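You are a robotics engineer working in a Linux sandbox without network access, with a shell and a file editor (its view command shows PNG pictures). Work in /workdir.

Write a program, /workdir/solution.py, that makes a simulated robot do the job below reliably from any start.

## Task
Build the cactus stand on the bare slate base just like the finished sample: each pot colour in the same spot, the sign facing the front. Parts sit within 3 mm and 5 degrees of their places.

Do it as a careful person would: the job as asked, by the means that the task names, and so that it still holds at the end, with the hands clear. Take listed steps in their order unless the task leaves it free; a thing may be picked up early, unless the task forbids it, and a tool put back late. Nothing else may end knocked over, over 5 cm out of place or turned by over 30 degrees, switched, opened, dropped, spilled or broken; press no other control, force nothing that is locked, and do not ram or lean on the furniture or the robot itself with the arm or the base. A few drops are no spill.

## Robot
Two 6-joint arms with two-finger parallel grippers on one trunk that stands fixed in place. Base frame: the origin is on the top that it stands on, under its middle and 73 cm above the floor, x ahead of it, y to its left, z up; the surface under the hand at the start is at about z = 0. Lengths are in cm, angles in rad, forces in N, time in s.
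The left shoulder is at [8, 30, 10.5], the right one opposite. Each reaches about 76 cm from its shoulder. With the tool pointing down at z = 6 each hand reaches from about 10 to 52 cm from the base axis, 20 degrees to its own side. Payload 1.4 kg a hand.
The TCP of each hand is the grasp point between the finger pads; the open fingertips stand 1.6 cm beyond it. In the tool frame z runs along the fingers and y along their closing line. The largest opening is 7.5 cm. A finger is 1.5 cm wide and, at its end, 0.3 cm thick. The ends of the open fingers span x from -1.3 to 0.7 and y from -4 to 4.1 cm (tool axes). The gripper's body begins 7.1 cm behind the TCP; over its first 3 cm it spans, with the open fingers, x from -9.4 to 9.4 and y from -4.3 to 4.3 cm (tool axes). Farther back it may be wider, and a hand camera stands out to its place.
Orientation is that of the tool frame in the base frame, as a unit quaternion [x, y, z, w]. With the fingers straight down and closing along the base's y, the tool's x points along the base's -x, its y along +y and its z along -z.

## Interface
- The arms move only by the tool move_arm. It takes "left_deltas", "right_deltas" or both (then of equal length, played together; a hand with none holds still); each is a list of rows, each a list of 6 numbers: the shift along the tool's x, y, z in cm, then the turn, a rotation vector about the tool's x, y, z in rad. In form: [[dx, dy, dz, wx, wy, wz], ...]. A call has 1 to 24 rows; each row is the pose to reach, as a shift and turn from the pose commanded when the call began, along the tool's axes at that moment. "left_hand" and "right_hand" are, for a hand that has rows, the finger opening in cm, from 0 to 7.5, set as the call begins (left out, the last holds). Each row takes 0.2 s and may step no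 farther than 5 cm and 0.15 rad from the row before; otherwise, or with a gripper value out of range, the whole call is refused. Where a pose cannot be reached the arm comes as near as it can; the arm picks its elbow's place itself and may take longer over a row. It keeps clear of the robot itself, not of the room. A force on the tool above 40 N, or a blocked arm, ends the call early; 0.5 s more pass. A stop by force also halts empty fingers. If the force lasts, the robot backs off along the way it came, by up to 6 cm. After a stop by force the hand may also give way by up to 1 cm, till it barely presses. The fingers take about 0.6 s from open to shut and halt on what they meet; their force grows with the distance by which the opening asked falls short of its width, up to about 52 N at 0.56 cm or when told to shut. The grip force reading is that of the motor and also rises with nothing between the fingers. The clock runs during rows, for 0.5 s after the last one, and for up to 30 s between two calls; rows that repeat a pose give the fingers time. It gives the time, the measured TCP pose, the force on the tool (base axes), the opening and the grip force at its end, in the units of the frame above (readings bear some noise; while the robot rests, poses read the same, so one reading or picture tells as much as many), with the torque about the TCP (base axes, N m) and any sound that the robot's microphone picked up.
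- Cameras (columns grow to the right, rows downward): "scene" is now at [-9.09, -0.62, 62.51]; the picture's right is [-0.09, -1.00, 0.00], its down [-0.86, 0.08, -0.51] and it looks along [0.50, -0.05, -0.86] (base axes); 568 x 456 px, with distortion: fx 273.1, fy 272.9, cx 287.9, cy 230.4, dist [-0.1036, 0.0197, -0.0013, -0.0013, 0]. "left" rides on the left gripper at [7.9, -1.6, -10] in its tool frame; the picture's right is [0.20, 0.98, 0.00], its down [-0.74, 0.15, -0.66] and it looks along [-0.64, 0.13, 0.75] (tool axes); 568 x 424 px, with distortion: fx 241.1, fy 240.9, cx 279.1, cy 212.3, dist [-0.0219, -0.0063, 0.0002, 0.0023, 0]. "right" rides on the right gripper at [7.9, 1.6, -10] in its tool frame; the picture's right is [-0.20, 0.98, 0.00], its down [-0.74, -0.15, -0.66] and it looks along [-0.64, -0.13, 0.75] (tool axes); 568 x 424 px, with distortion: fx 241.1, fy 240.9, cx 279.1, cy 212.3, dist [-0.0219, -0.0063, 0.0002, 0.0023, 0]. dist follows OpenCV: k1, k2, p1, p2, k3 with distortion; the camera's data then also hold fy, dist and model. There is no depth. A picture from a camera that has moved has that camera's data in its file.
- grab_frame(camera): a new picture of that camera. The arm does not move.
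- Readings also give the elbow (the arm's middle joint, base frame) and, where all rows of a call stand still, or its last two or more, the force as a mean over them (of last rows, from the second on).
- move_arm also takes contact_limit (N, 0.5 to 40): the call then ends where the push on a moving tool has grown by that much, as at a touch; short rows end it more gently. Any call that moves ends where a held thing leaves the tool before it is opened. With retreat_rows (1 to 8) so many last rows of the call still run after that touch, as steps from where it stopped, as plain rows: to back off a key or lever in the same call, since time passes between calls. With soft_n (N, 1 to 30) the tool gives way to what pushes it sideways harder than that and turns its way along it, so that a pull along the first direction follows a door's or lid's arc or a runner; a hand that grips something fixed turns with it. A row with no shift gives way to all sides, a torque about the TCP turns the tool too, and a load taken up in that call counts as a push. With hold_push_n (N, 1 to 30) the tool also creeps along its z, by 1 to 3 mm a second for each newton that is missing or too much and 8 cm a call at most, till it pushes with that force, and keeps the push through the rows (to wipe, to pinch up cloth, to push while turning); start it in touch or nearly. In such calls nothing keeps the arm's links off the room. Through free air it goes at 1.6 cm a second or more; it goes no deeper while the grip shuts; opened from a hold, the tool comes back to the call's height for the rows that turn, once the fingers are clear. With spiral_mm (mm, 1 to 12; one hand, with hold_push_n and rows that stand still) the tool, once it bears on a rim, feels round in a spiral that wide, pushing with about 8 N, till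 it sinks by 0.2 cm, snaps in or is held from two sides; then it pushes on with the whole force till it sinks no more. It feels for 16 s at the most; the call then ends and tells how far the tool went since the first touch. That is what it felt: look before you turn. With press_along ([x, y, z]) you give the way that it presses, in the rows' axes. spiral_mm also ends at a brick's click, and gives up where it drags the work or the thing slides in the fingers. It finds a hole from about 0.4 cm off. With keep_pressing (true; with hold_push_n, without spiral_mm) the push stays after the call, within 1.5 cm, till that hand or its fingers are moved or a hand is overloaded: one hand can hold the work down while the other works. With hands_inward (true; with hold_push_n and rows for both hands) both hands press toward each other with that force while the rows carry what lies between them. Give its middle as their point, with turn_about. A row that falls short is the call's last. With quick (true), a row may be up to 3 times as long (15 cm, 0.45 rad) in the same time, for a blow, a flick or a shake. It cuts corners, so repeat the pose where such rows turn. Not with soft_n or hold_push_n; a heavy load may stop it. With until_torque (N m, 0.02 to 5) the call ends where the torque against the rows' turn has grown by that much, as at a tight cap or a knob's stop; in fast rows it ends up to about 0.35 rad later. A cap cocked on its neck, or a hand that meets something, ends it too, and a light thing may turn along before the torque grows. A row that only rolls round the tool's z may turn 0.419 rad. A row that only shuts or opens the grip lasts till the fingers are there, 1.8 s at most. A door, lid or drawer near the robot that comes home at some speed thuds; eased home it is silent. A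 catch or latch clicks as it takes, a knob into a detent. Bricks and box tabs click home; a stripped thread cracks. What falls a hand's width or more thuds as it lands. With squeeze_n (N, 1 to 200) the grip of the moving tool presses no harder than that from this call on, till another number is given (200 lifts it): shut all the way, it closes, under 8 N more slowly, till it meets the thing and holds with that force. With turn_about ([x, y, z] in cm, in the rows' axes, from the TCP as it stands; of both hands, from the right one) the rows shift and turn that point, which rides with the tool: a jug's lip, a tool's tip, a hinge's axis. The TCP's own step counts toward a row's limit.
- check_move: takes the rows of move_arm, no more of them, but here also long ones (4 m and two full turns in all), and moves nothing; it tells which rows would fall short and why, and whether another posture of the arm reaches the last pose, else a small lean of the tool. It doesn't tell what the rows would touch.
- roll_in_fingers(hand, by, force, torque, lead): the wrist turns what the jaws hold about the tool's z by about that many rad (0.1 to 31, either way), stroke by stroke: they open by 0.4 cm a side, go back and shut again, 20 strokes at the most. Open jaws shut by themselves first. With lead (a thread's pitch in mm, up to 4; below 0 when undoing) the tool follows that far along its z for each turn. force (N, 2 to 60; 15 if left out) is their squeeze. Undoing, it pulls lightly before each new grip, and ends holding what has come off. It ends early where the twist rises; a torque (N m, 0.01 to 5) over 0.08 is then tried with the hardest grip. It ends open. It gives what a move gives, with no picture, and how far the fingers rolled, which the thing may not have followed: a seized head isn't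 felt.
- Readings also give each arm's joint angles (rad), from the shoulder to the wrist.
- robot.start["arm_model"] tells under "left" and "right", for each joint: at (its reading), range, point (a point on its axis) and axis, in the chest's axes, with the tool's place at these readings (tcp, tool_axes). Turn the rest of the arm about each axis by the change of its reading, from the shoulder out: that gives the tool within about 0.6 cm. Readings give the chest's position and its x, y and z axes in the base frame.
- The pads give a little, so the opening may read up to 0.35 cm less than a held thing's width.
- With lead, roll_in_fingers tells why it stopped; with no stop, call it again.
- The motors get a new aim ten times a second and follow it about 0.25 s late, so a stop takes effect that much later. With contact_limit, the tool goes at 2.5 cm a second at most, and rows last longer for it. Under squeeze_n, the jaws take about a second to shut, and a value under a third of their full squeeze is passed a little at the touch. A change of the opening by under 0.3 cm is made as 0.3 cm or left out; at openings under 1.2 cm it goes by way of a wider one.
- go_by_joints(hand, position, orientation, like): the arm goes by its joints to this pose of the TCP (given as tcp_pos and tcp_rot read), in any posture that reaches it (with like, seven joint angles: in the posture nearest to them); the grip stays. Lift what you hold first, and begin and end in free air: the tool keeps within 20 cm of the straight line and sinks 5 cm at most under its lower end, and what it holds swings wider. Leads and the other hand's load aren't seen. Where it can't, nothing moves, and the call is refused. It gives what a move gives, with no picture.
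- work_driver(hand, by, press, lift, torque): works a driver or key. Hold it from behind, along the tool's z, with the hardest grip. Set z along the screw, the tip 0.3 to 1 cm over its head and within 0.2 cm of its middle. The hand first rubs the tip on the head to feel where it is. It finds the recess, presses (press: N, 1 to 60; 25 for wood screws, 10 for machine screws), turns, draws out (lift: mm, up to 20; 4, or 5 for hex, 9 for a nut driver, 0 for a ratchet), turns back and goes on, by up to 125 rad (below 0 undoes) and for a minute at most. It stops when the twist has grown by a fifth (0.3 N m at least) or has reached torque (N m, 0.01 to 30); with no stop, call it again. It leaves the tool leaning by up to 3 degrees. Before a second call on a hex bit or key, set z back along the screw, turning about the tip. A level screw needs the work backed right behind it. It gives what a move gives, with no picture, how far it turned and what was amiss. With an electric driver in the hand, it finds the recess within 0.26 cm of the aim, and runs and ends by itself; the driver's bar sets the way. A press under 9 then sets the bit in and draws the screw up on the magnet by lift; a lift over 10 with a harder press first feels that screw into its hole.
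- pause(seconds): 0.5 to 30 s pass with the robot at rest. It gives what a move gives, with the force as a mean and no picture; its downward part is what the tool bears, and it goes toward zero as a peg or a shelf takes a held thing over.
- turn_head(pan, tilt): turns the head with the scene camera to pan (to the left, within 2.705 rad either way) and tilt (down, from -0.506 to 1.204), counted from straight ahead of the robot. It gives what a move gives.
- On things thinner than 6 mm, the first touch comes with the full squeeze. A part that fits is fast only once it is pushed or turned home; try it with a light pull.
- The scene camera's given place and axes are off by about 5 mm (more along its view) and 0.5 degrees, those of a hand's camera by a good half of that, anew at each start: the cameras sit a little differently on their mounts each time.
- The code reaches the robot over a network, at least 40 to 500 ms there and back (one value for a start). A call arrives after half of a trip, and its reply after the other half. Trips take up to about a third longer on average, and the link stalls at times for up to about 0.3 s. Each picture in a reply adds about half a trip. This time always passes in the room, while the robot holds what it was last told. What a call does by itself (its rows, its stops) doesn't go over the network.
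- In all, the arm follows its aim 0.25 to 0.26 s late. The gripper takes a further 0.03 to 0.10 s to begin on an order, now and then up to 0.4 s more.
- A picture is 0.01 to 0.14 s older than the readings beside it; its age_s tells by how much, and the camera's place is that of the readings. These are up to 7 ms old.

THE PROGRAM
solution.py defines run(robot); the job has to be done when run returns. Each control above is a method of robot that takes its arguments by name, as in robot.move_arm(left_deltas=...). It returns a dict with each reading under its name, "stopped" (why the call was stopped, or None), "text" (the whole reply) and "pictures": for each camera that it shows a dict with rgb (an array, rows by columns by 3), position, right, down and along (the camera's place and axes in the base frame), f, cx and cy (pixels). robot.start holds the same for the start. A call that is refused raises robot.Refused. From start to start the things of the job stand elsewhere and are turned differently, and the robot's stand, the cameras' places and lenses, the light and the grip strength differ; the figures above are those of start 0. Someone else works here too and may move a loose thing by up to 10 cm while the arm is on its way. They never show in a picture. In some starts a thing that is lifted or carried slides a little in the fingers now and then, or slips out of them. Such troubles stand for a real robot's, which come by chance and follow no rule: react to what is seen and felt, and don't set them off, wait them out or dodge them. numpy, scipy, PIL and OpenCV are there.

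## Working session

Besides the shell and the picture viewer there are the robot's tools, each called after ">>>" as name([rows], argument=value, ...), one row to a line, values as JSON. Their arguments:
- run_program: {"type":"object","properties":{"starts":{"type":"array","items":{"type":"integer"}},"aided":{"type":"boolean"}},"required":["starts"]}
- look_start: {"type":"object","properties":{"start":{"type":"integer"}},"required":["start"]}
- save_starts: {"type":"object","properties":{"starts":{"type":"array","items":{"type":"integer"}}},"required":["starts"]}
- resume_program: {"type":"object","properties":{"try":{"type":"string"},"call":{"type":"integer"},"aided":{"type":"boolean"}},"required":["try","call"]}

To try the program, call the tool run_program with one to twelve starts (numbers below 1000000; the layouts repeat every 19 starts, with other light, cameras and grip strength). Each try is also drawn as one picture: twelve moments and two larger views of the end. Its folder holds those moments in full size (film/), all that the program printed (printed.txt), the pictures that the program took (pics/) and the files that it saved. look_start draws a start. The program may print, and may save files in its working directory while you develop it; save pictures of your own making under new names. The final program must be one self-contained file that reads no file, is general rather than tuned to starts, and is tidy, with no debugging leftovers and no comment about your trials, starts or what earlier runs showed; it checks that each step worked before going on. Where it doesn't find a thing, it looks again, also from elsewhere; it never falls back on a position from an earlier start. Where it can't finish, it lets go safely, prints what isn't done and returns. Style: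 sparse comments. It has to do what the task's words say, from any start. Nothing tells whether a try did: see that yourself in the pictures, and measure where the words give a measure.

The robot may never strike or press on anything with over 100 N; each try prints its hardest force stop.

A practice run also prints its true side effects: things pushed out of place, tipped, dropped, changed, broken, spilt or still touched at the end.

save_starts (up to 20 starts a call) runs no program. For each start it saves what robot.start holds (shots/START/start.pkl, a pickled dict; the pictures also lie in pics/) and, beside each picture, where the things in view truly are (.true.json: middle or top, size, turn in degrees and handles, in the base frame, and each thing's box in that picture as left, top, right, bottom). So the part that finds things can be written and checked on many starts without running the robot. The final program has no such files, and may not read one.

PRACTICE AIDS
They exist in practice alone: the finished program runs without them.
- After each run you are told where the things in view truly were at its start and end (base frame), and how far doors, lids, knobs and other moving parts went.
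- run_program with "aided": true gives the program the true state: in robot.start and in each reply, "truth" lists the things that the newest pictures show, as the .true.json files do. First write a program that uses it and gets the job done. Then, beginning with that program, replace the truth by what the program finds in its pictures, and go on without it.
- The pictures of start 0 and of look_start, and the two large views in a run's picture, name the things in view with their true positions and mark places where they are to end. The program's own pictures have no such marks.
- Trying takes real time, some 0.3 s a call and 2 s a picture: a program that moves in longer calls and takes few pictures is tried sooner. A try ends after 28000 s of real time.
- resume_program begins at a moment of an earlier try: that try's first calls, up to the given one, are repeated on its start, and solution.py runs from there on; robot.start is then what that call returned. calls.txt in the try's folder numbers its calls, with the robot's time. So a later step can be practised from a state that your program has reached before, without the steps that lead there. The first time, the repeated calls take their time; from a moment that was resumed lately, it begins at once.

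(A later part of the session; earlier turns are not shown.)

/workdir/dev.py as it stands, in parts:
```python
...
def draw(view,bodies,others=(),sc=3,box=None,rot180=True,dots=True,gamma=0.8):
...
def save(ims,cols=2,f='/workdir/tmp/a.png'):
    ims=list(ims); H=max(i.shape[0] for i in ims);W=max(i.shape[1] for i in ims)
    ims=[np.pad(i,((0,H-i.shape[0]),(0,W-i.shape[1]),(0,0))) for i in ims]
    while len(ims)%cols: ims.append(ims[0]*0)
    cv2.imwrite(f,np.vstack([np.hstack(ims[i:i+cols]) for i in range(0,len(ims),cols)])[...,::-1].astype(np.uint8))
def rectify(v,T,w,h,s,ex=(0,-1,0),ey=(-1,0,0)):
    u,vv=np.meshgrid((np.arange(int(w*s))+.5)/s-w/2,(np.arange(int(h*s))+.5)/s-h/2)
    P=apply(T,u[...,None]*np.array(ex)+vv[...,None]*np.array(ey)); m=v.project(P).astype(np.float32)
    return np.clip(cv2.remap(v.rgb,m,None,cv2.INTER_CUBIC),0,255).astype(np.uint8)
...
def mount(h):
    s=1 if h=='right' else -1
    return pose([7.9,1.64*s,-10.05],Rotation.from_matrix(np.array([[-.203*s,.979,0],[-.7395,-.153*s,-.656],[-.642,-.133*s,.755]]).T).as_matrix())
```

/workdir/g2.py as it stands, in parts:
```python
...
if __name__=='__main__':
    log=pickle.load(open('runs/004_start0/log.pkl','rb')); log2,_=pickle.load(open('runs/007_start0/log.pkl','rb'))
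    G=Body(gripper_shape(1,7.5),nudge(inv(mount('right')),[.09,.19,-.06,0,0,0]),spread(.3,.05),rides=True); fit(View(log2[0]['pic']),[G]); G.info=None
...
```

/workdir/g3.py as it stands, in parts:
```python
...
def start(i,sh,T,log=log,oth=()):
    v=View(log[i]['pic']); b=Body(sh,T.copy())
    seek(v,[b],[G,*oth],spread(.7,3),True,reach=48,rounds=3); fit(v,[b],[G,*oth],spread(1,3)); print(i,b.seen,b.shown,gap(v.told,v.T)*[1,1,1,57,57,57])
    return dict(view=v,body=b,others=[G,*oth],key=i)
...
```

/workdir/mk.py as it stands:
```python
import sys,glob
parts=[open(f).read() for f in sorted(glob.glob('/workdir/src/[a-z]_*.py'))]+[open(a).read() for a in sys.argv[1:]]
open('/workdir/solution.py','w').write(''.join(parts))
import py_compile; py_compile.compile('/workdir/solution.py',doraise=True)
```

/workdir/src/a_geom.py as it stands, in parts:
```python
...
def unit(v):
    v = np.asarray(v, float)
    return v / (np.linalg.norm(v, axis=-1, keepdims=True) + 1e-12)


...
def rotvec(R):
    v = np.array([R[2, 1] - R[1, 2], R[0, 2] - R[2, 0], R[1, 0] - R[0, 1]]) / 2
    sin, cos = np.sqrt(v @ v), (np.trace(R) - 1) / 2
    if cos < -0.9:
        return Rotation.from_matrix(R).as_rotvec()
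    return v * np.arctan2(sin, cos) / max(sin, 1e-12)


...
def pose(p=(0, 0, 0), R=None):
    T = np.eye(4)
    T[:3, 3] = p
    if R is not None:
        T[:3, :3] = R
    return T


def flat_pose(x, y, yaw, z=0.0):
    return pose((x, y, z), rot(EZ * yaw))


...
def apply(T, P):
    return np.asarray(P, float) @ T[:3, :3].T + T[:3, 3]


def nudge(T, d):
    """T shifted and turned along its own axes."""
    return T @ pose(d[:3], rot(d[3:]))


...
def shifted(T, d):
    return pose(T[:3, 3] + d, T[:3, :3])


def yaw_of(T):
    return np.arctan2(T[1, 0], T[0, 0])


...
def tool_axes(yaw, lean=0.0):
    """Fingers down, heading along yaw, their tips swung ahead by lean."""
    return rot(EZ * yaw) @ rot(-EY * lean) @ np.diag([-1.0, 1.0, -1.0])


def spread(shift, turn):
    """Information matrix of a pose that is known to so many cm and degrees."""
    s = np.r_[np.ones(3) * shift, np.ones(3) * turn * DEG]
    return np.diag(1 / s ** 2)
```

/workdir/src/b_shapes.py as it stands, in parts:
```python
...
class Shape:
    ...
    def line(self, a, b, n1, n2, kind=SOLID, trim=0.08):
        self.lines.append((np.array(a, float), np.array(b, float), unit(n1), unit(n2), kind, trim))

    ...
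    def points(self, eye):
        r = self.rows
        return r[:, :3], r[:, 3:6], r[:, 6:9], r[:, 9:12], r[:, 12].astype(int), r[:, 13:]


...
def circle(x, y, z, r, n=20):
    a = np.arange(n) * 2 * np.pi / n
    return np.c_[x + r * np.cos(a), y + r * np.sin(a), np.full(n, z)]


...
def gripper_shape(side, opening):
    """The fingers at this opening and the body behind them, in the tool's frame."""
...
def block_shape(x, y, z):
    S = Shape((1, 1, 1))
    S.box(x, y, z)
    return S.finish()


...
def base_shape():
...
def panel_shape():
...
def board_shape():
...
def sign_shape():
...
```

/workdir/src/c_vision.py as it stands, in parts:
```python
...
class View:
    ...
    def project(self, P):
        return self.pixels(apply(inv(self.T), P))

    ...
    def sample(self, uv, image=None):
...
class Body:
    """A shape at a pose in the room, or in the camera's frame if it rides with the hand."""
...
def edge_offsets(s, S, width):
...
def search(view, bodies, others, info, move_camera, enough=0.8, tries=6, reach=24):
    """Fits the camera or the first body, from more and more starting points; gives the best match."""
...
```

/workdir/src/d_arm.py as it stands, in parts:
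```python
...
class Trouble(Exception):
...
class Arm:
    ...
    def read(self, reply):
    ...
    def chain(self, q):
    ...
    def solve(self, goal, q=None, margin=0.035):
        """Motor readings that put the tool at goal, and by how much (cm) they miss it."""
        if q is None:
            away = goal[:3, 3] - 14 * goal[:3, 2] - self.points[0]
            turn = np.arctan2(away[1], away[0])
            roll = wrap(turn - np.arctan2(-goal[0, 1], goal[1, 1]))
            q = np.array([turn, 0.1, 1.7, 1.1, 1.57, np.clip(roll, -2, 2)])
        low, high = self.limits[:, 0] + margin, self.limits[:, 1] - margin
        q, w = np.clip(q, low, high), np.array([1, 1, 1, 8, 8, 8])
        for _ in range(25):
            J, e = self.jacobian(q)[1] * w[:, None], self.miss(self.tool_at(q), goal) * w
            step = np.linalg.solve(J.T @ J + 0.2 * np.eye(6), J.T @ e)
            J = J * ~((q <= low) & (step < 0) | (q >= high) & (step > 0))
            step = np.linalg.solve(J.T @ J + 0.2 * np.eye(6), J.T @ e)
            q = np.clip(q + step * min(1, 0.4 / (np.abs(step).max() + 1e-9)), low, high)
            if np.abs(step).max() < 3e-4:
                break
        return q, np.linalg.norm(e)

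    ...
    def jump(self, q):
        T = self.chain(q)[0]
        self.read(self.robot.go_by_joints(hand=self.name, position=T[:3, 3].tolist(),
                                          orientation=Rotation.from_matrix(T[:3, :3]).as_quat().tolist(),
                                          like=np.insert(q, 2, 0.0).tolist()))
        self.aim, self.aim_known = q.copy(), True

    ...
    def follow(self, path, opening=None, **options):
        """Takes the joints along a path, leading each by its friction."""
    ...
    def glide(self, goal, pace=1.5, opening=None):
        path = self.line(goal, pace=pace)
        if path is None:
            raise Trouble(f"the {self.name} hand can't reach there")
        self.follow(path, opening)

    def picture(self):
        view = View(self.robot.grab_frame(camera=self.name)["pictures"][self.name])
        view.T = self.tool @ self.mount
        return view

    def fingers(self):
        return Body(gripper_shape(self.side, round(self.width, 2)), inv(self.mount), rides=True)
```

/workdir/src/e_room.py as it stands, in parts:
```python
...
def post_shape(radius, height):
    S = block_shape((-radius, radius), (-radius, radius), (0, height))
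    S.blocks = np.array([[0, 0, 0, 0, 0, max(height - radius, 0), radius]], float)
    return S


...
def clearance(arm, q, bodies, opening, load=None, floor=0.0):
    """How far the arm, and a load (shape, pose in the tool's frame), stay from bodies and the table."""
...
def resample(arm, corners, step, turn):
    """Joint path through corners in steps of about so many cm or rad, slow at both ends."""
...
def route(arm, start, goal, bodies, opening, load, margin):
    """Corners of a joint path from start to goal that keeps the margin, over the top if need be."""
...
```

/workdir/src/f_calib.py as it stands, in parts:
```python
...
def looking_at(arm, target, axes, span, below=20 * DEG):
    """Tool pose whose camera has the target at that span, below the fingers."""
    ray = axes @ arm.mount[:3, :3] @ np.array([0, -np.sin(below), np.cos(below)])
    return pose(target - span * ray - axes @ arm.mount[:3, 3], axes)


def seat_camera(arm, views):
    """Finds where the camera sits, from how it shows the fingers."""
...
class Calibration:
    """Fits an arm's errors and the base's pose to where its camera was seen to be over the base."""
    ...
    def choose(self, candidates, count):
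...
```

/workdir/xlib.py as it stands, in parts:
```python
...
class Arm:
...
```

View /workdir/tmp/a.png

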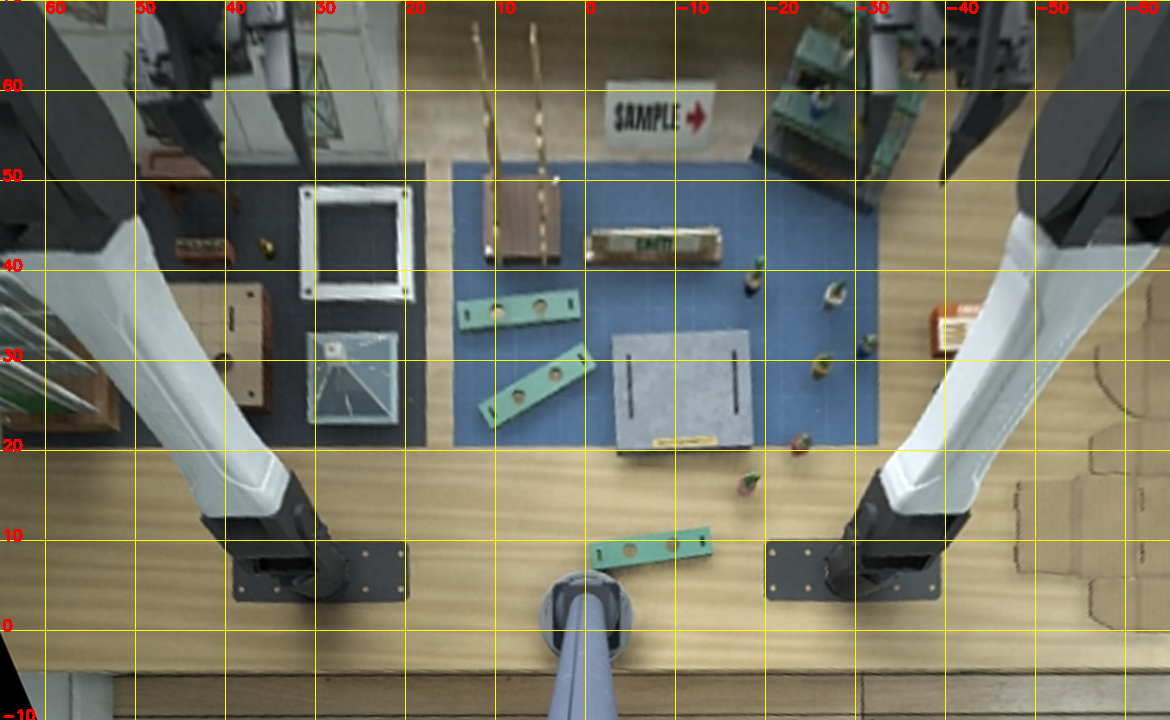

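```bash
cd /workdir; cat > src/h_bench.py <<'E'


# ---------------------------------------------------------------- the bench: what is where, and getting about

class Bench:
    def __init__(self, robot):
        self.robot = robot
        self.arms = self.left, self.right = Arm(robot, "left"), Arm(robot, "right")
        self.things, self.calibrated = {}, []
        self.furniture = [Body(post_shape(2.6, 70), pose()), Body(post_shape(3.5, 10), pose()),
                          Body(block_shape((-4.5, 4.5), (-4.5, 4.5), (0, 1.5)), pose())]
        for arm in self.arms:
            foot = flat_pose(*arm.points[0, :2], 0)
            self.furniture += [Body(post_shape(5.5, 18), foot), Body(block_shape((-4, 4), (-10, 10), (0, 0.5)), foot)]

    def obstacles(self, *skip):
        return self.furniture + [b for b in self.things.values() if b not in skip]

    def travel(self, arm, goal, margin=1.5, opening=None):
        """Goes to a pose, or to joint readings, around everything known."""
        if goal.ndim == 2:
            goal, off = arm.solve(goal)
            if off > 0.5:
                raise Trouble(f"the {arm.name} hand can't reach there")
        other = self.arms[arm is self.left]
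        if np.abs(other.q - self.rest(other)).max() > 0.2 and not np.array_equal(goal, self.rest(arm)):
            self.park(other)
        load = arm.load and (arm.load.shape, arm.mount @ arm.load.T)
        corners = route(arm, arm.q, goal, self.obstacles(), max(arm.width, opening or 0), load, margin)
        if corners is None:
            raise Trouble(f"no free way for the {arm.name} hand")
        if not arm.aim_known:
            arm.jump(arm.q)
        arm.follow(resample(arm, corners, *((2.5, 0.09) if load else (3.5, 0.11))), opening)

    @staticmethod
    def rest(arm):
        return np.array([-0.85 * arm.side, -0.35, 1.75, 1.45, 1.57, 0.0])

    def park(self, arm):
        if np.abs(arm.q - self.rest(arm)).max() > 0.2:
            self.travel(arm, self.rest(arm))

    def clear_view(self):
        for arm in self.arms:
            back = arm.solve(pose(arm.points[0] * [1, 1, 0] + [22, 0, 15], tool_axes(0, 5 * DEG)), arm.q)[0]
            arm.follow(resample(arm, [arm.q, back, self.rest(arm)], 3.5, 0.11))
            arm.jump(self.rest(arm))

    def calibrate(self, arm):
        base = self.things["base"]
        doubt = [0.15, 0.15, 0.1, 0.003, 0.003, 0.005] if self.calibrated else [0.7, 0.7, 0.1, 0.003, 0.003, 0.03]
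        cal, centre = Calibration(arm, base.T, doubt), apply(base.T, BASE_TOP * EZ)
        away = centre - arm.points[0]
        heading, candidates = np.arctan2(away[1], away[0]), []
        for turn, lean, bend, span in itertools.product((0, -45, 45, -95, 95), (-10, 10, 30), (5, 25, 40), (19, 25)):
            axes = rot(EZ * heading) @ rot(-EY * bend * DEG) @ tool_axes(turn * DEG, lean * DEG)
            goal = looking_at(arm, centre, axes, span)
            if goal[2, 3] > 7:
                q, off = arm.solve(goal, margin=0.1)
                if off < 0.1 and clearance(arm, q, self.obstacles(), 7.5, floor=2.5) > 3:
                    candidates.append(q)
        plan, views = cal.choose(candidates, 8), []
        while plan:
            q = plan.pop(int(np.argmin([np.abs(q - arm.q).max() for q in plan])))
            self.travel(arm, q, 3.0, 7.5)
            view = arm.picture()
            if not views:
                seat_camera(arm, [view])
                view.T = arm.tool @ arm.mount
            views.append(view)
            info = np.linalg.inv(cal.doubt(arm.q) * 1.5 + np.linalg.inv(spread(0.1, 0.3)))
            others = [arm.fingers()] + [b for b in self.things.values() if b is not base]
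            score = search(view, [base], others, info, True, 0.85, 12, 24 if len(cal.shots) > 2 else 48)
            if score > 0.7:
                base.T = cal.add(inv(base.T) @ view.T, view.cov)
            note("calibrate", arm, view, [base], score=score, misfits=cal.shots and cal.misfits)
        if len(cal.shots) < 4:
            raise Trouble("the base isn't where it was seen")
        self.calibrated.append(arm)
E
cat > src/g_note.py <<'E'


#DEBUG>
import pickle, time
np.set_printoptions(precision=2, suppress=True, linewidth=200)
LOG = []
def note(tag, arm=None, view=None, bodies=(), **kw):
    rec = dict(tag=tag, kw=kw, arm=arm and arm.name)
    if arm is not None:
        rec.update(q=arm.q.copy(), aim=arm.aim.copy(), tool=arm.tool, mount=arm.mount.copy(), width=arm.width, play=arm.play.copy(), errors=arm.errors.copy(), force=arm.force)
    if view is not None:
        rec.update(rgb=view.rgb.astype(np.uint8), cam=(view.f, view.c, view.dist, view.told, view.T.copy()),
                   bodies=[(b.name, b.T.copy(), b.rides, b.seen, b.shown) for b in bodies])
    LOG.append(rec)
    def f(v):
        try: return np.array2string(np.asarray(v, float).round(2), separator=',').replace(' ', '')
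        except Exception: return str(v)
    print(len(LOG) - 1, tag, arm.name[0] if arm else '', *[f'{k}={f(v)}' for k, v in kw.items()])
def dump():
    pickle.dump(LOG, open('log.pkl', 'wb'))
#<DEBUG
E
cat > x_truth.py <<'E'


def truth_survey(self):
    g = self.robot.grab_frame(camera="scene")
    note('scene', None, View(g['pictures']['scene']))
    tr = g['truth']; tr = tr['things'] if isinstance(tr, dict) else tr
    LOG[-1]['truth'] = tr
    ps = []
    for t in tr:
        x, y, z = t['centre']; n = t['name']; T = flat_pose(x, y, (t['yaw'] + 90) * DEG)
        add = lambda name, shape, T: self.things.__setitem__(name, Body(shape, T, name=name))
        if 'bare slate' in n: add('base', base_shape(), T)
        elif 'side panel' in n: ps.append(T); add('panel %d' % len(ps), panel_shape(), shifted(T, 1.45 * EZ))
        elif 'shelf board' in n: add('board %d' % sum('board' in k for k in self.things), board_shape(), T)
        elif 'shop sign' in n: add('sign', sign_shape(), shifted(T, .3 * EZ)); add('holder', block_shape((-1.2, 1.2), (-7.4, 7.4), (0, 1.1)), T)
        elif 'potted' in n: add(n.split('-')[0], post_shape(1, t['size'][2]), T)
        elif 'sample' in n.lower() and t['size'][2] > 10: add('sample', block_shape((-6.3, 6.3), (-7.5, 7.5), (0, 15)), T)
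        else: print('other', n, t['centre'], t['size'], t['yaw'])
    add('rack', block_shape((-3.8, 5), (-4, 4), (0, 1.45)), pose((ps[0][:3, 3] + ps[1][:3, 3]) / 2))
E
cat > e5.py <<'E'


def run(robot):
    B = Bench(robot)
    try:
        B.clear_view(); truth_survey(B)
        A = B.right; B.calibrate(A); print(A.errors[:12] / DEG, A.errors[12:], B.things['base'].T[:3, 3])
        def see(tag, tgt, yaw, lean, span, A=A, below=20):
            for l in (lean, lean + 8, lean - 8, lean - 16):
                T = looking_at(A, np.array(tgt, float), tool_axes(yaw * DEG, l * DEG), span, below * DEG); q, off = A.solve(T)
                c = clearance(A, q, B.obstacles(), 7.5)
                if off < .1 and c > 1.2: break
            else: print('skip', tag, off, c); return
            B.travel(A, q); note(tag, A, A.picture(), lean=l)
        for a in ((0, 30, 16), (0, 10, 17), (60, 25, 17), (90, 20, 20)): see('sign', (41.5, -7.5, 2), *a)
        for n in ('yellow', 'white', 'red'):
            for a in ((0, 30, 14), (30, 15, 14)): see(n, B.things[n].T[:3, 3] + EZ, *a)
        S = B.things['sample'].T
        for a in ((yaw_of(S) / DEG, 45, 24), (yaw_of(S) / DEG + 45, 45, 24), (yaw_of(S) / DEG - 45, 45, 24)): see('sample', apply(S, (0, 0, 7)), *a)
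        L = B.left; B.calibrate(L); print(L.errors[:12] / DEG, L.errors[12:], B.things['base'].T[:3, 3])
        for a in ((0, 20, 22), (-50, 30, 22)): see('rack', (44.8, 7, 3), *a, A=L)
        B.travel(L, pose((28, 12, 14), tool_axes(-90 * DEG, 50 * DEG)))
        B.rest = lambda arm: arm.q
        for yaw in (0, 90):
            B.travel(A, pose((28, -14, 8), tool_axes(yaw * DEG, 5 * DEG)), opening=2.0); note('hand', L, L.picture(), )
            LOG[-1]['other'] = A.tool; LOG[-1]['joints'] = A.chain(A.q)[2]
        A.glide(shifted(A.tool, -4.2 * EZ)); r = robot.move_arm(right_deltas=[[0, 0, 0.5 * k, 0, 0, 0] for k in range(1, 8)], contact_limit=8); print(r['text'])
        for k in range(2):
            r = robot.move_arm(right_deltas=[[0, 0, -1.5, 0, 0, 0]] * 3); print(r['right_tcp_pos'], r['right_contact_force'])
    finally:
        dump()
E
python mk.py x_truth.py e5.py; cat > t2.py <<'E'
exec(open('dev.py').read())
class Rb: start=pickle.load(open('shots/0/start.pkl','rb'))
B=Bench(Rb)
for A in B.arms: T,ax,p=A.chain(B.rest(A)); print(T[:3,3],T[:3,2],p[2],p[3])
E
python t2.py
```

```text
[18.362 15.914 21.094] [ 0.189 -0.216 -0.958] [ 1.336 35.315 35.293] [16.59  17.944 45.369]
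[ 18.378 -44.067  21.088] [ 0.19  -0.215 -0.958] [  1.341 -24.68   35.291] [ 16.598 -42.051  45.365]
```

```bash
cd /workdir; python -c "
import pickle,numpy as np
s=pickle.load(open('/workdir/shots/0/start.pkl','rb'));m=s['arm_model']['left']
for a in m: print(a,np.array(m[a]).tolist())
"
```

```text
at [0.00977, 0.43965, 0.0, 1.31703, 1.39661, 1.5598, 0.01292]
range [[-2.58309, 3.01942], [-1.53589, 2.05949], [0.0, 0.0], [0.03491, 3.05433], [-1.53589, 1.53589], [0.03491, 3.10669], [-2.05949, 2.05949]]
point [[6.0, 30.0, -4.09], [8.0, 29.98, 0.0], [8.0, 29.98, 0.0], [19.24, 29.87, 23.89], [44.42, 29.62, 25.26], [48.28, 29.59, 17.81], [44.29, 29.59, 14.33]]
axis [[0.0, 0.0, -1.0], [0.0097, 1.0, 0.0], [0.0, 0.0, 0.0], [0.0097, 1.0, 0.0], [0.0097, 1.0, 0.0], [0.9999, -0.0097, -0.0118], [0.0119, 0.0109, 0.9999]]
slides [False, False, False, False, False, False, False]
tcp [39.74, 29.43, 1.29]
tool_axes [[-0.9999, -0.0031, 0.0119], [-0.0033, 0.9999, -0.0108], [-0.0119, -0.0109, -0.9999]]
```

```bash
cd /workdir; sed -i 's/np.array(\[-0.85 \* arm.side, -0.35/np.array([-0.85, -0.35/' src/h_bench.py; sed -i 's/q = np.array(\[turn, 0.1, 1.7, 1.1, 1.57, np.clip(roll, -2, 2)\])/q = np.array([self.side * turn, 0.1, 1.7, 1.1, 1.57, self.side * roll])/' src/d_arm.py; python t2.py;  python mk.py x_truth.py e5.py
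```

```text
[18.384 44.106 21.094] [ 0.19   0.215 -0.958] [ 1.339 24.722 35.293] [16.599 42.088 45.369]
[ 18.378 -44.067  21.088] [ 0.19  -0.215 -0.958] [  1.341 -24.68   35.291] [ 16.598 -42.051  45.365]
```

>>> run_program(starts=[0], aided=true)

```text
start 0: the program crashed; ended at 60 s after 36 calls; force stops 0; side effects: none; picture: runs/010_start0/film.png
truly, at the start (base frame, cm): bare slate base middle [25.5, -10.6, 0.8], turned -88.0 degrees; stepped side panel middle [44.8, 9.5, 7.2], turned -90.0 degrees; stepped side panel middle [44.8, 4.5, 7.2], turned -90.0 degrees; plant shelf board middle [8.3, -7.2, 0.4], turned 98.0 degrees; plant shelf board middle [26.4, 5.5, 0.4], turned -59.0 degrees; plant shelf board middle [34.9, 7.5, 0.4], turned -84.0 degrees; red-potted cactus middle [19.4, -23.7, 1.5], turned -116.0 degrees; pink-potted cactus middle [15.0, -17.7, 2.3], turned -87.0 degrees; yellow-potted cactus middle [28.0, -26.0, 1.7], turned -133.0 degrees; blue-potted cactus middle [30.2, -30.9, 1.5], turned -61.0 degrees; black-potted cactus middle [37.3, -18.5, 2.3], turned -165.0 degrees; white-potted cactus middle [35.6, -27.3, 2.0], turned -75.0 degrees; little shop sign middle [41.5, -7.5, 1.7], turned -90.0 degrees; white eaves frame middle [42.3, 25.5, 0.4], turned -90.0 degrees; gold finial middle [41.6, 35.5, 1.3], turned 90.0 degrees; glazed roof middle [27.3, 26.0, 3.2], turned -90.0 degrees
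truly, at the end (base frame, cm): bare slate base middle [25.5, -10.6, 0.8], turned -88.0 degrees; stepped side panel middle [44.8, 9.5, 7.2], turned -90.0 degrees; stepped side panel middle [44.8, 4.5, 7.2], turned -90.0 degrees; plant shelf board middle [8.3, -7.2, 0.4], turned 98.0 degrees; plant shelf board middle [26.4, 5.5, 0.4], turned -59.0 degrees; plant shelf board middle [34.9, 7.5, 0.4], turned -84.0 degrees; red-potted cactus middle [19.4, -23.7, 1.5], turned -116.0 degrees; pink-potted cactus middle [15.0, -17.7, 2.3], turned -87.0 degrees; yellow-potted cactus middle [28.0, -26.0, 1.7], turned -133.0 degrees; blue-potted cactus middle [30.2, -30.9, 1.5], turned -61.0 degrees; black-potted cactus middle [37.3, -18.5, 2.3], turned -165.0 degrees; white-potted cactus middle [35.6, -27.3, 2.0], turned -75.0 degrees; little shop sign middle [41.5, -7.5, 1.7], turned -90.0 degrees; finished sample stand middle [54.6, -27.9, 7.5], turned -116.0 degrees; orange crate kit middle [32.3, -43.0, 0.9], turned -88.0 degrees; green cactus kit middle [24.3, -43.0, 0.9], turned -88.0 degrees
truly, parts that move: brown mailer left inner wall turns from 90 (shut) to 0 (open) degrees: 0 at the start, 0 to 0 on the way, 0 at the end
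0 scene 
other green cactus kit [24.3, -43.0, 0.9] [7.5, 4.5, 1.8] -88.0
other brick plinth [29.5, 42.0, 1.0] [13.2, 14.8, 2.0] -90.0
other orange crate kit [32.3, -43.0, 0.9] [8.5, 5.0, 1.7] -88.0
1 calibrate r score=1. misfits=[0.1]
2 calibrate r score=0.99 misfits=[2.17,2.1]
3 calibrate r score=1. misfits=[2.32,3.7,2.7]
4 calibrate r score=1. misfits=[2.06,5.87,3.33,2.63]
5 calibrate r score=0.94 misfits=[1.86,6.09,3.76,2.68,2.27]
6 calibrate r score=0.91 misfits=[1.91,5.69,3.99,2.67,2.25,1.38]
7 calibrate r score=0.89 misfits=[1.29,5.69,4.04,3.13,2.46,2.04,2.23]
8 calibrate r score=0.91 misfits=[1.28,6.12,3.93,2.64,2.2,2.29,2.86,2.7]
[-0.39  0.12  0.44  2.86  0.84 -0.44  0.    0.32 -0.4   0.84  2.67 -2.  ] [ 0.11  0.01 -0.11 -0.   -0.   -0.  ] [ 24.42 -10.92   0.1 ]
9 sign r lean=30.
10 sign r lean=10.
11 sign r lean=25.
12 sign r lean=20.
skip yellow 0.0035792882068066173 0.08727276898192793
13 yellow r lean=15.
14 white r lean=30.
15 white r lean=15.
skip red 0.0014714188638268108 -2.7160622875799008
skip red 0.006563796694213936 0.6850124557068576
Traceback (most recent call last):
  File "solution.py", line 1020, in run
    S = B.things['sample'].T
        ~~~~~~~~^^^^^^^^^^
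KeyError: 'sample'
```

```bash
cd /workdir; cat >> dev.py <<'E'
def view_of(rec):
    v=View.__new__(View); v.rgb=rec['rgb'].astype(np.float32); v.h,v.w=v.rgb.shape[:2]; v.f,v.c,v.dist,v.told,T=rec['cam']; v.T=T.copy(); return v
def load(n):
    f=sorted(glob.glob('/workdir/runs/%s*/log.pkl'%n)); return pickle.load(open(f[-1],'rb'))
def up(rec,s=1):
    im=rec['rgb'][::-1,::-1] if rec['arm'] else rec['rgb']
    return cv2.resize(np.ascontiguousarray(im),None,fx=s,fy=s,interpolation=cv2.INTER_AREA if s<1 else cv2.INTER_CUBIC)
E
cat > t2.py <<'E'
exec(open('dev.py').read())
L=load('010'); save([up(r,.7) for r in L],4)
E
python t2.py
```

```text
(no output)
```

View /workdir/tmp/a.png

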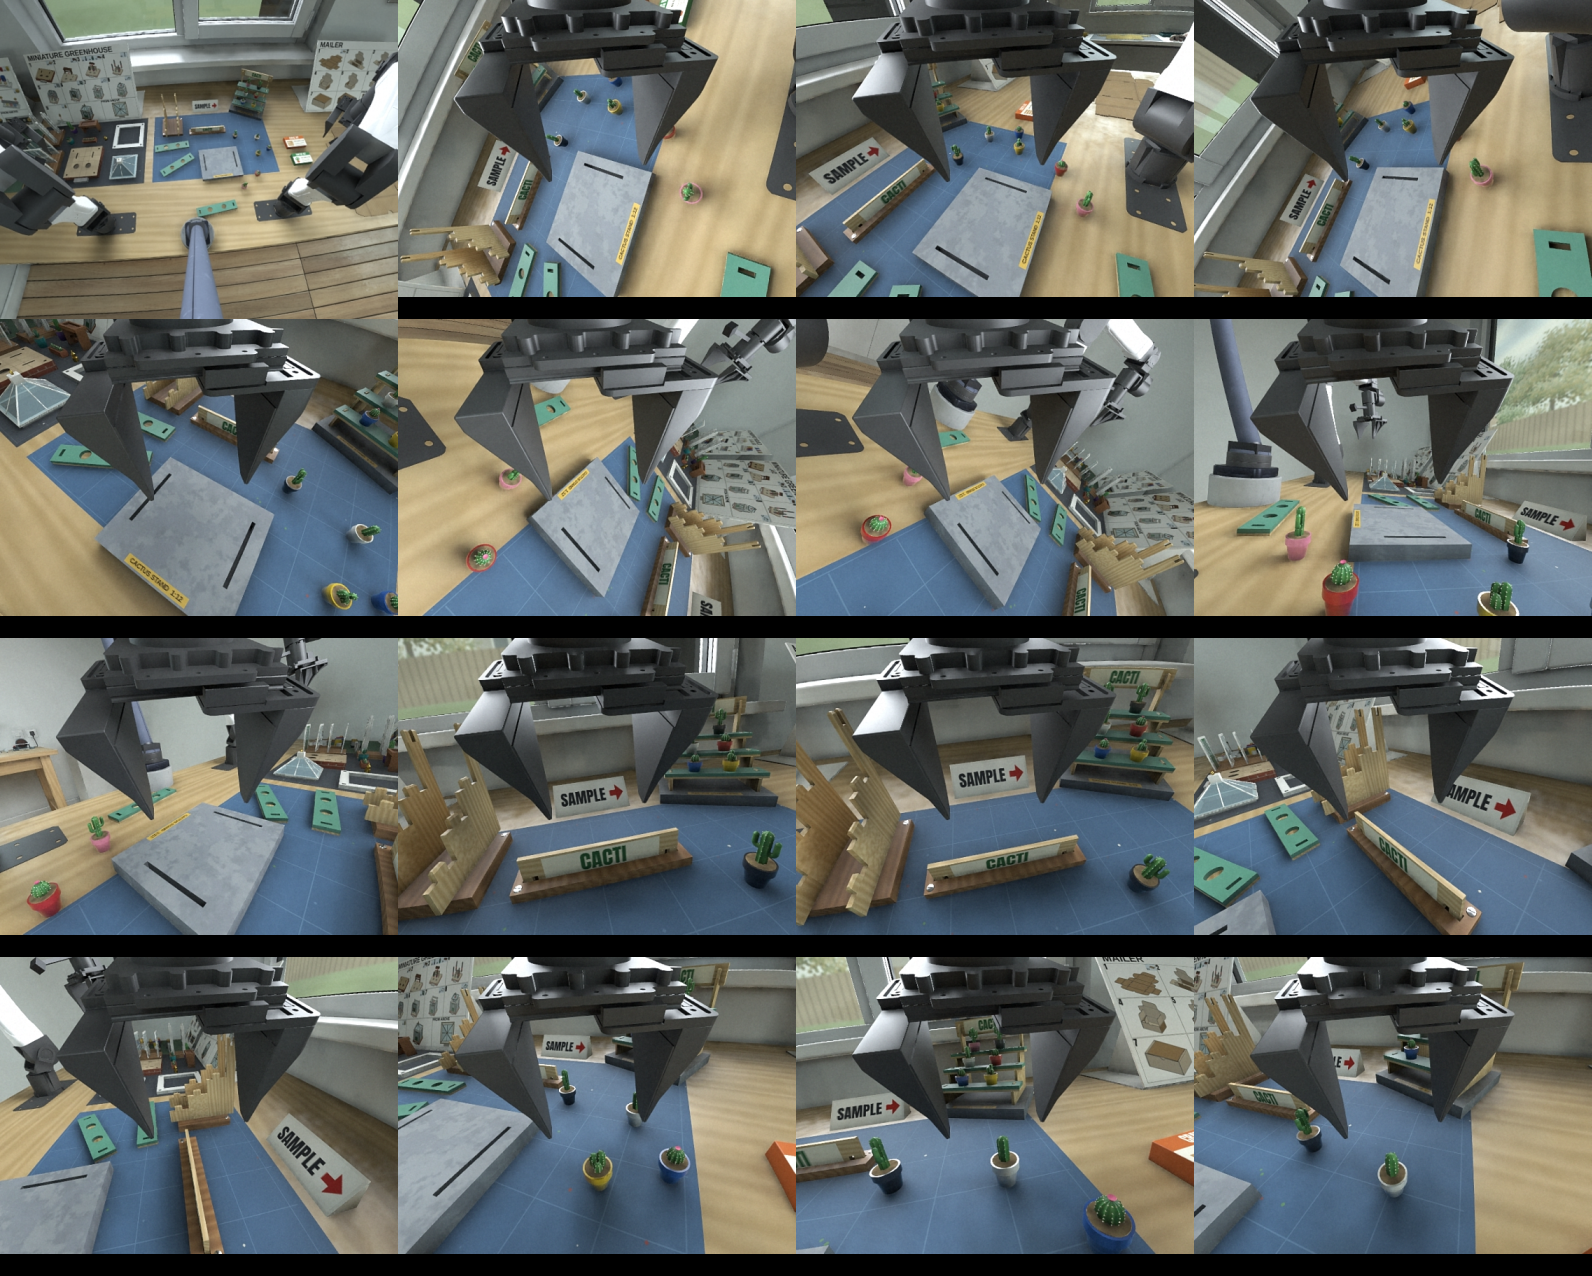

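```bash
cd /workdir; cat > t2.py <<'E'
exec(open('dev.py').read())
L=load('010'); ims=[]
def grid(im,s,w,h,c=(0,0),step=1):
    im=np.ascontiguousarray((255*(im/255)**.7).astype(np.uint8))
    for k in np.arange(-20,20,step):
        x=int((k-c[0]+w/2)*s); y=int((h/2-(k-c[1]))*s)
        cv2.line(im,(x,0),(x,8 if k%5 else 20),(255,0,0)); cv2.line(im,(0,y),(10 if k else 25,y),(255,0,0))
    return im
for i in (9,10,11,12):
    v=view_of(L[i]); G=Body(gripper_shape(1,7.5),inv(L[i]['mount']),rides=True)
    S=sign_shape(); H=Body(block_shape((-1.2,1.2),(-7.4,7.4),(0,1.1)),flat_pose(40.4,-7.8,0))
    b=Body(S,flat_pose(40.4,-7.8,0,.3)); sc=search(v,[b],[G,H],spread([.6,.6,.2],[.5,.5,1.5]),False,.7); print(sc,b.T[:3,3],rotvec(b.T[:3,:3])/DEG)
    if i<11:
        ims.append(grid(rectify(v,nudge(b.T,[-.2,0,1,0,0,0]),17,5,50,(0,-1,0),(0,0,-1)),50,17,5,(0,1)))
    ims.append(draw(v,[b],[G,H],box='auto',sc=2.6))
save(ims,2)
E
python t2.py
```

```text
0.9375 [40.526 -7.935  0.125] [-0.006  0.146 -0.111]
0.7636363636363637 [40.544 -7.811  0.226] [-0.087  0.189 -0.311]
0.834319526627219 [40.516 -7.97   0.145] [ 0.111  0.145 -0.686]
0.7735849056603774 [40.579 -8.019  0.482] [-0.033  0.136 -0.579]
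```

View /workdir/tmp/a.png

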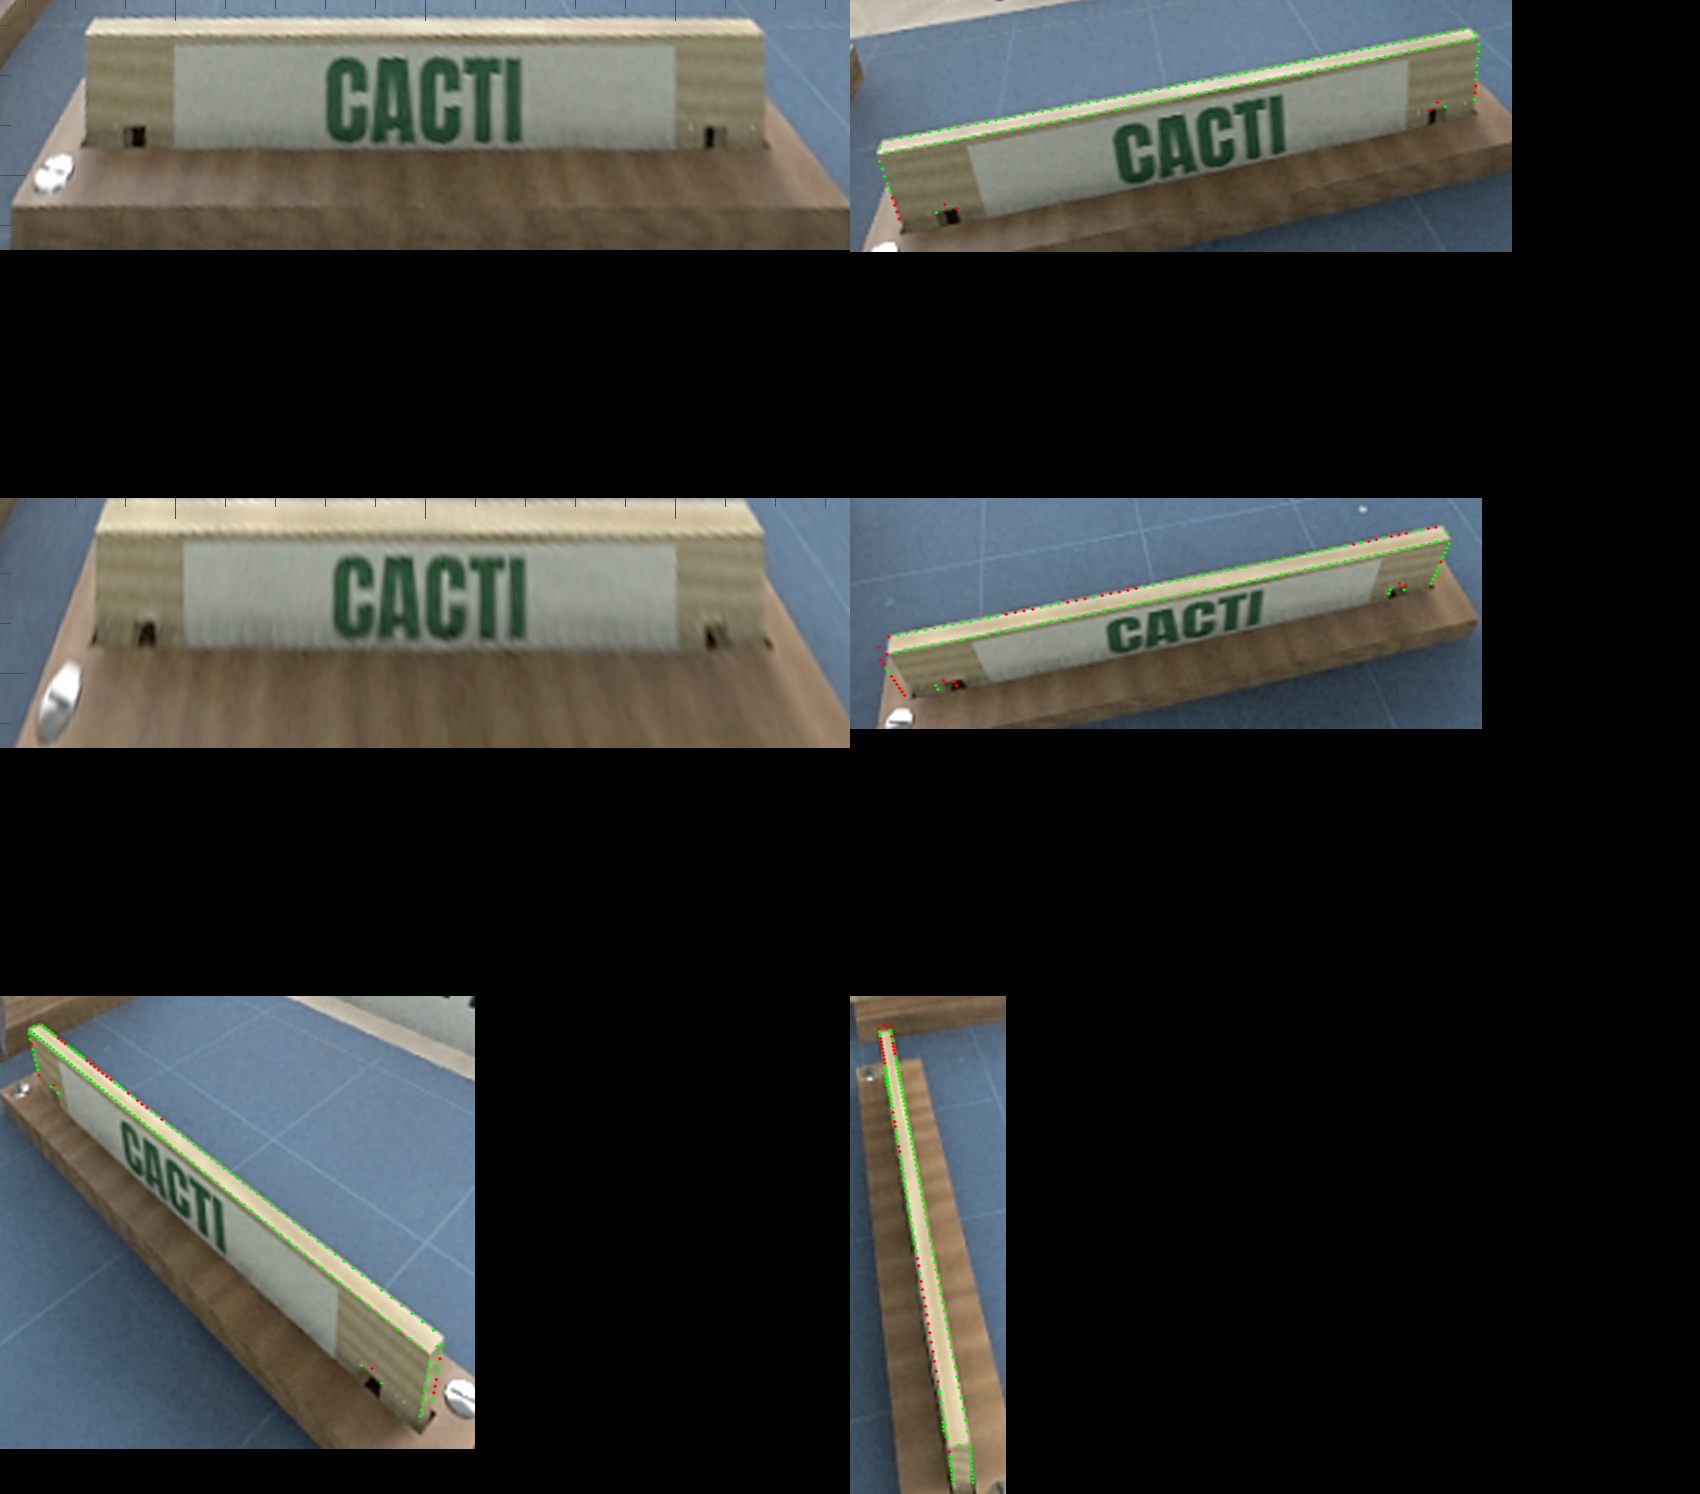

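```bash
cd /workdir; cat > g3.py <<'E'
exec(open('dev.py').read())
L=load('010'); L4=pickle.load(open('runs/004_start0/log.pkl','rb'))
def model(p,eye):
    out=[]; az=np.arctan2(eye[1],eye[0]); d=np.hypot(*eye[:2])
    def arc(r,z,a0,a1,n): 
        a=az+np.linspace(a0,a1,n); return np.c_[r*np.cos(a),r*np.sin(a),np.full(n,z)],np.c_[-np.sin(a),np.cos(a),np.zeros(n)]
    out.append(arc(p['r0'],0,-1.2,1.2,12)); out.append(arc(p['rb'],p['zb'],-1.4,1.4,12)); out.append(arc(p['rt'],p['zt'],-2.4,2.4,24)); out.append(arc(p['ri'],p['zt'],-1.9,1.9,20))
    for z0,r0,z1,r1,lo,hi in((0,p['r0'],p['zb'],p['r1'],.1,.6),(p['zb'],p['rb'],p['zt'],p['rt'],.2,.8)):
        k=(r1-r0)/(z1-z0); c=np.arccos((r0+k*(eye[2]-z0))/d)
        for a in(az+c,az-c):
            t=np.linspace(lo,hi,5); r=r0+t*(r1-r0); out.append((np.c_[r*np.cos(a),r*np.sin(a),z0+t*(z1-z0)],np.tile(unit([k*np.cos(a),k*np.sin(a),1]),(5,1))))
    return np.vstack([o[0] for o in out]),np.vstack([o[1] for o in out])
p=dict(r0=.7,r1=.88,zb=1.4,rb=1.,rt=1.,zt=1.9,ri=.87); keys=[k for k in p if k!='rt']
obs=[(9,37.3,-18.5),(14,37.3,-18.5),(14,35.6,-27.3),(13,28,-26),(13,30.2,-30.9),(7,15,-17.7),(7,37.3,-18.5),(8,19.4,-23.7),(15,35.6,-27.3)]
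V=[view_of(L[i]) for i,_,_ in obs]; X=[]
def meas(v,c,reach):
    P,D=model(p,v.T[:3,3]-c); uv=v.project(P+c); t=unit(v.project(P+c+.01*D)-uv); n=np.c_[t[:,1],-t[:,0]]
    s=np.arange(-reach-3,reach+3.01,.5); I=v.sample(uv[:,None]+s[None,:,None]*n[:,None]); G=np.linalg.norm(ndimage.gaussian_filter1d(I,1.4,axis=1,order=1),axis=2)*2
    d,st=edge_offsets(s[6:-6],G[:,6:-6],reach*.6+.3); return uv,n,d,st
for v,(i,x,y) in zip(V,obs):
    Gm=np.linalg.norm([ndimage.gaussian_gradient_magnitude(v.rgb[...,k],1.) for k in range(3)],axis=0).astype(np.float32); Gm=Gm/(Gm+8)
    c0=np.array([x-1.05,y-.3,0]); P,_=model(p,v.T[:3,3]-c0)
    g=np.array([(a,b,0) for a in np.arange(-.7,.7,.05) for b in np.arange(-.7,.7,.05)])
    X.append(c0+g[v.sample(v.project(P+c0+g[:,None]),Gm).sum(1).argmax()])
X=np.array(X)
for it in range(4):
    M=[meas(v,c,2) for v,c in zip(V,X)]
    def res(z):
        pp=dict(p); pp.update(zip(keys,z)); o=[]
        for v,c,c0,(uv,n,d,st) in zip(V,z[len(keys):].reshape(-1,3),X,M):
            o.append((((v.project(model(pp,v.T[:3,3]-c0)[0]+c)-uv)*n).sum(1)-d)*st/(st+8)); o.append([c[2]*3])
        return np.concatenate(o)
    r=least_squares(res,np.r_[[p[k] for k in keys],X.ravel()],loss='cauchy',f_scale=.4); p.update(zip(keys,r.x)); X=r.x[len(keys):].reshape(-1,3)
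print({k:round(float(v),3) for k,v in p.items()}); print(X-[(x,y,0) for _,x,y in obs])
ims=[]
for v,c in zip(V,X):
    uv=v.project(model(p,v.T[:3,3]-c)[0]+c); sc=6; m=uv.mean(0).astype(int); x0,y0=max(m[0]-35,0),max(m[1]-35,0)
    im=cv2.resize(v.rgb[y0:y0+70,x0:x0+70].astype(np.uint8),None,fx=sc,fy=sc,interpolation=cv2.INTER_CUBIC)
    for q in uv: cv2.circle(im,tuple(((q-[x0,y0]+.5)*sc).astype(int)),1,(255,0,255),-1)
    ims.append(im[::-1,::-1])
save(ims[:8],4)
E
python g3.py
```

```text
{'r0': 0.666, 'r1': 0.866, 'zb': 1.301, 'rb': 0.981, 'rt': 1.0, 'zt': 1.943, 'ri': 0.868}
[[-1.099 -0.2    0.101]
 [-1.363 -0.469  0.107]
 [-1.371 -0.354  0.171]
 [-1.367 -0.313  0.323]
 [-1.519 -0.297  0.307]
 [-0.989 -0.407  0.429]
 [-0.944 -0.153 -0.015]
 [-1.055 -0.195  0.315]
 [-1.24  -0.373  0.19 ]]
```

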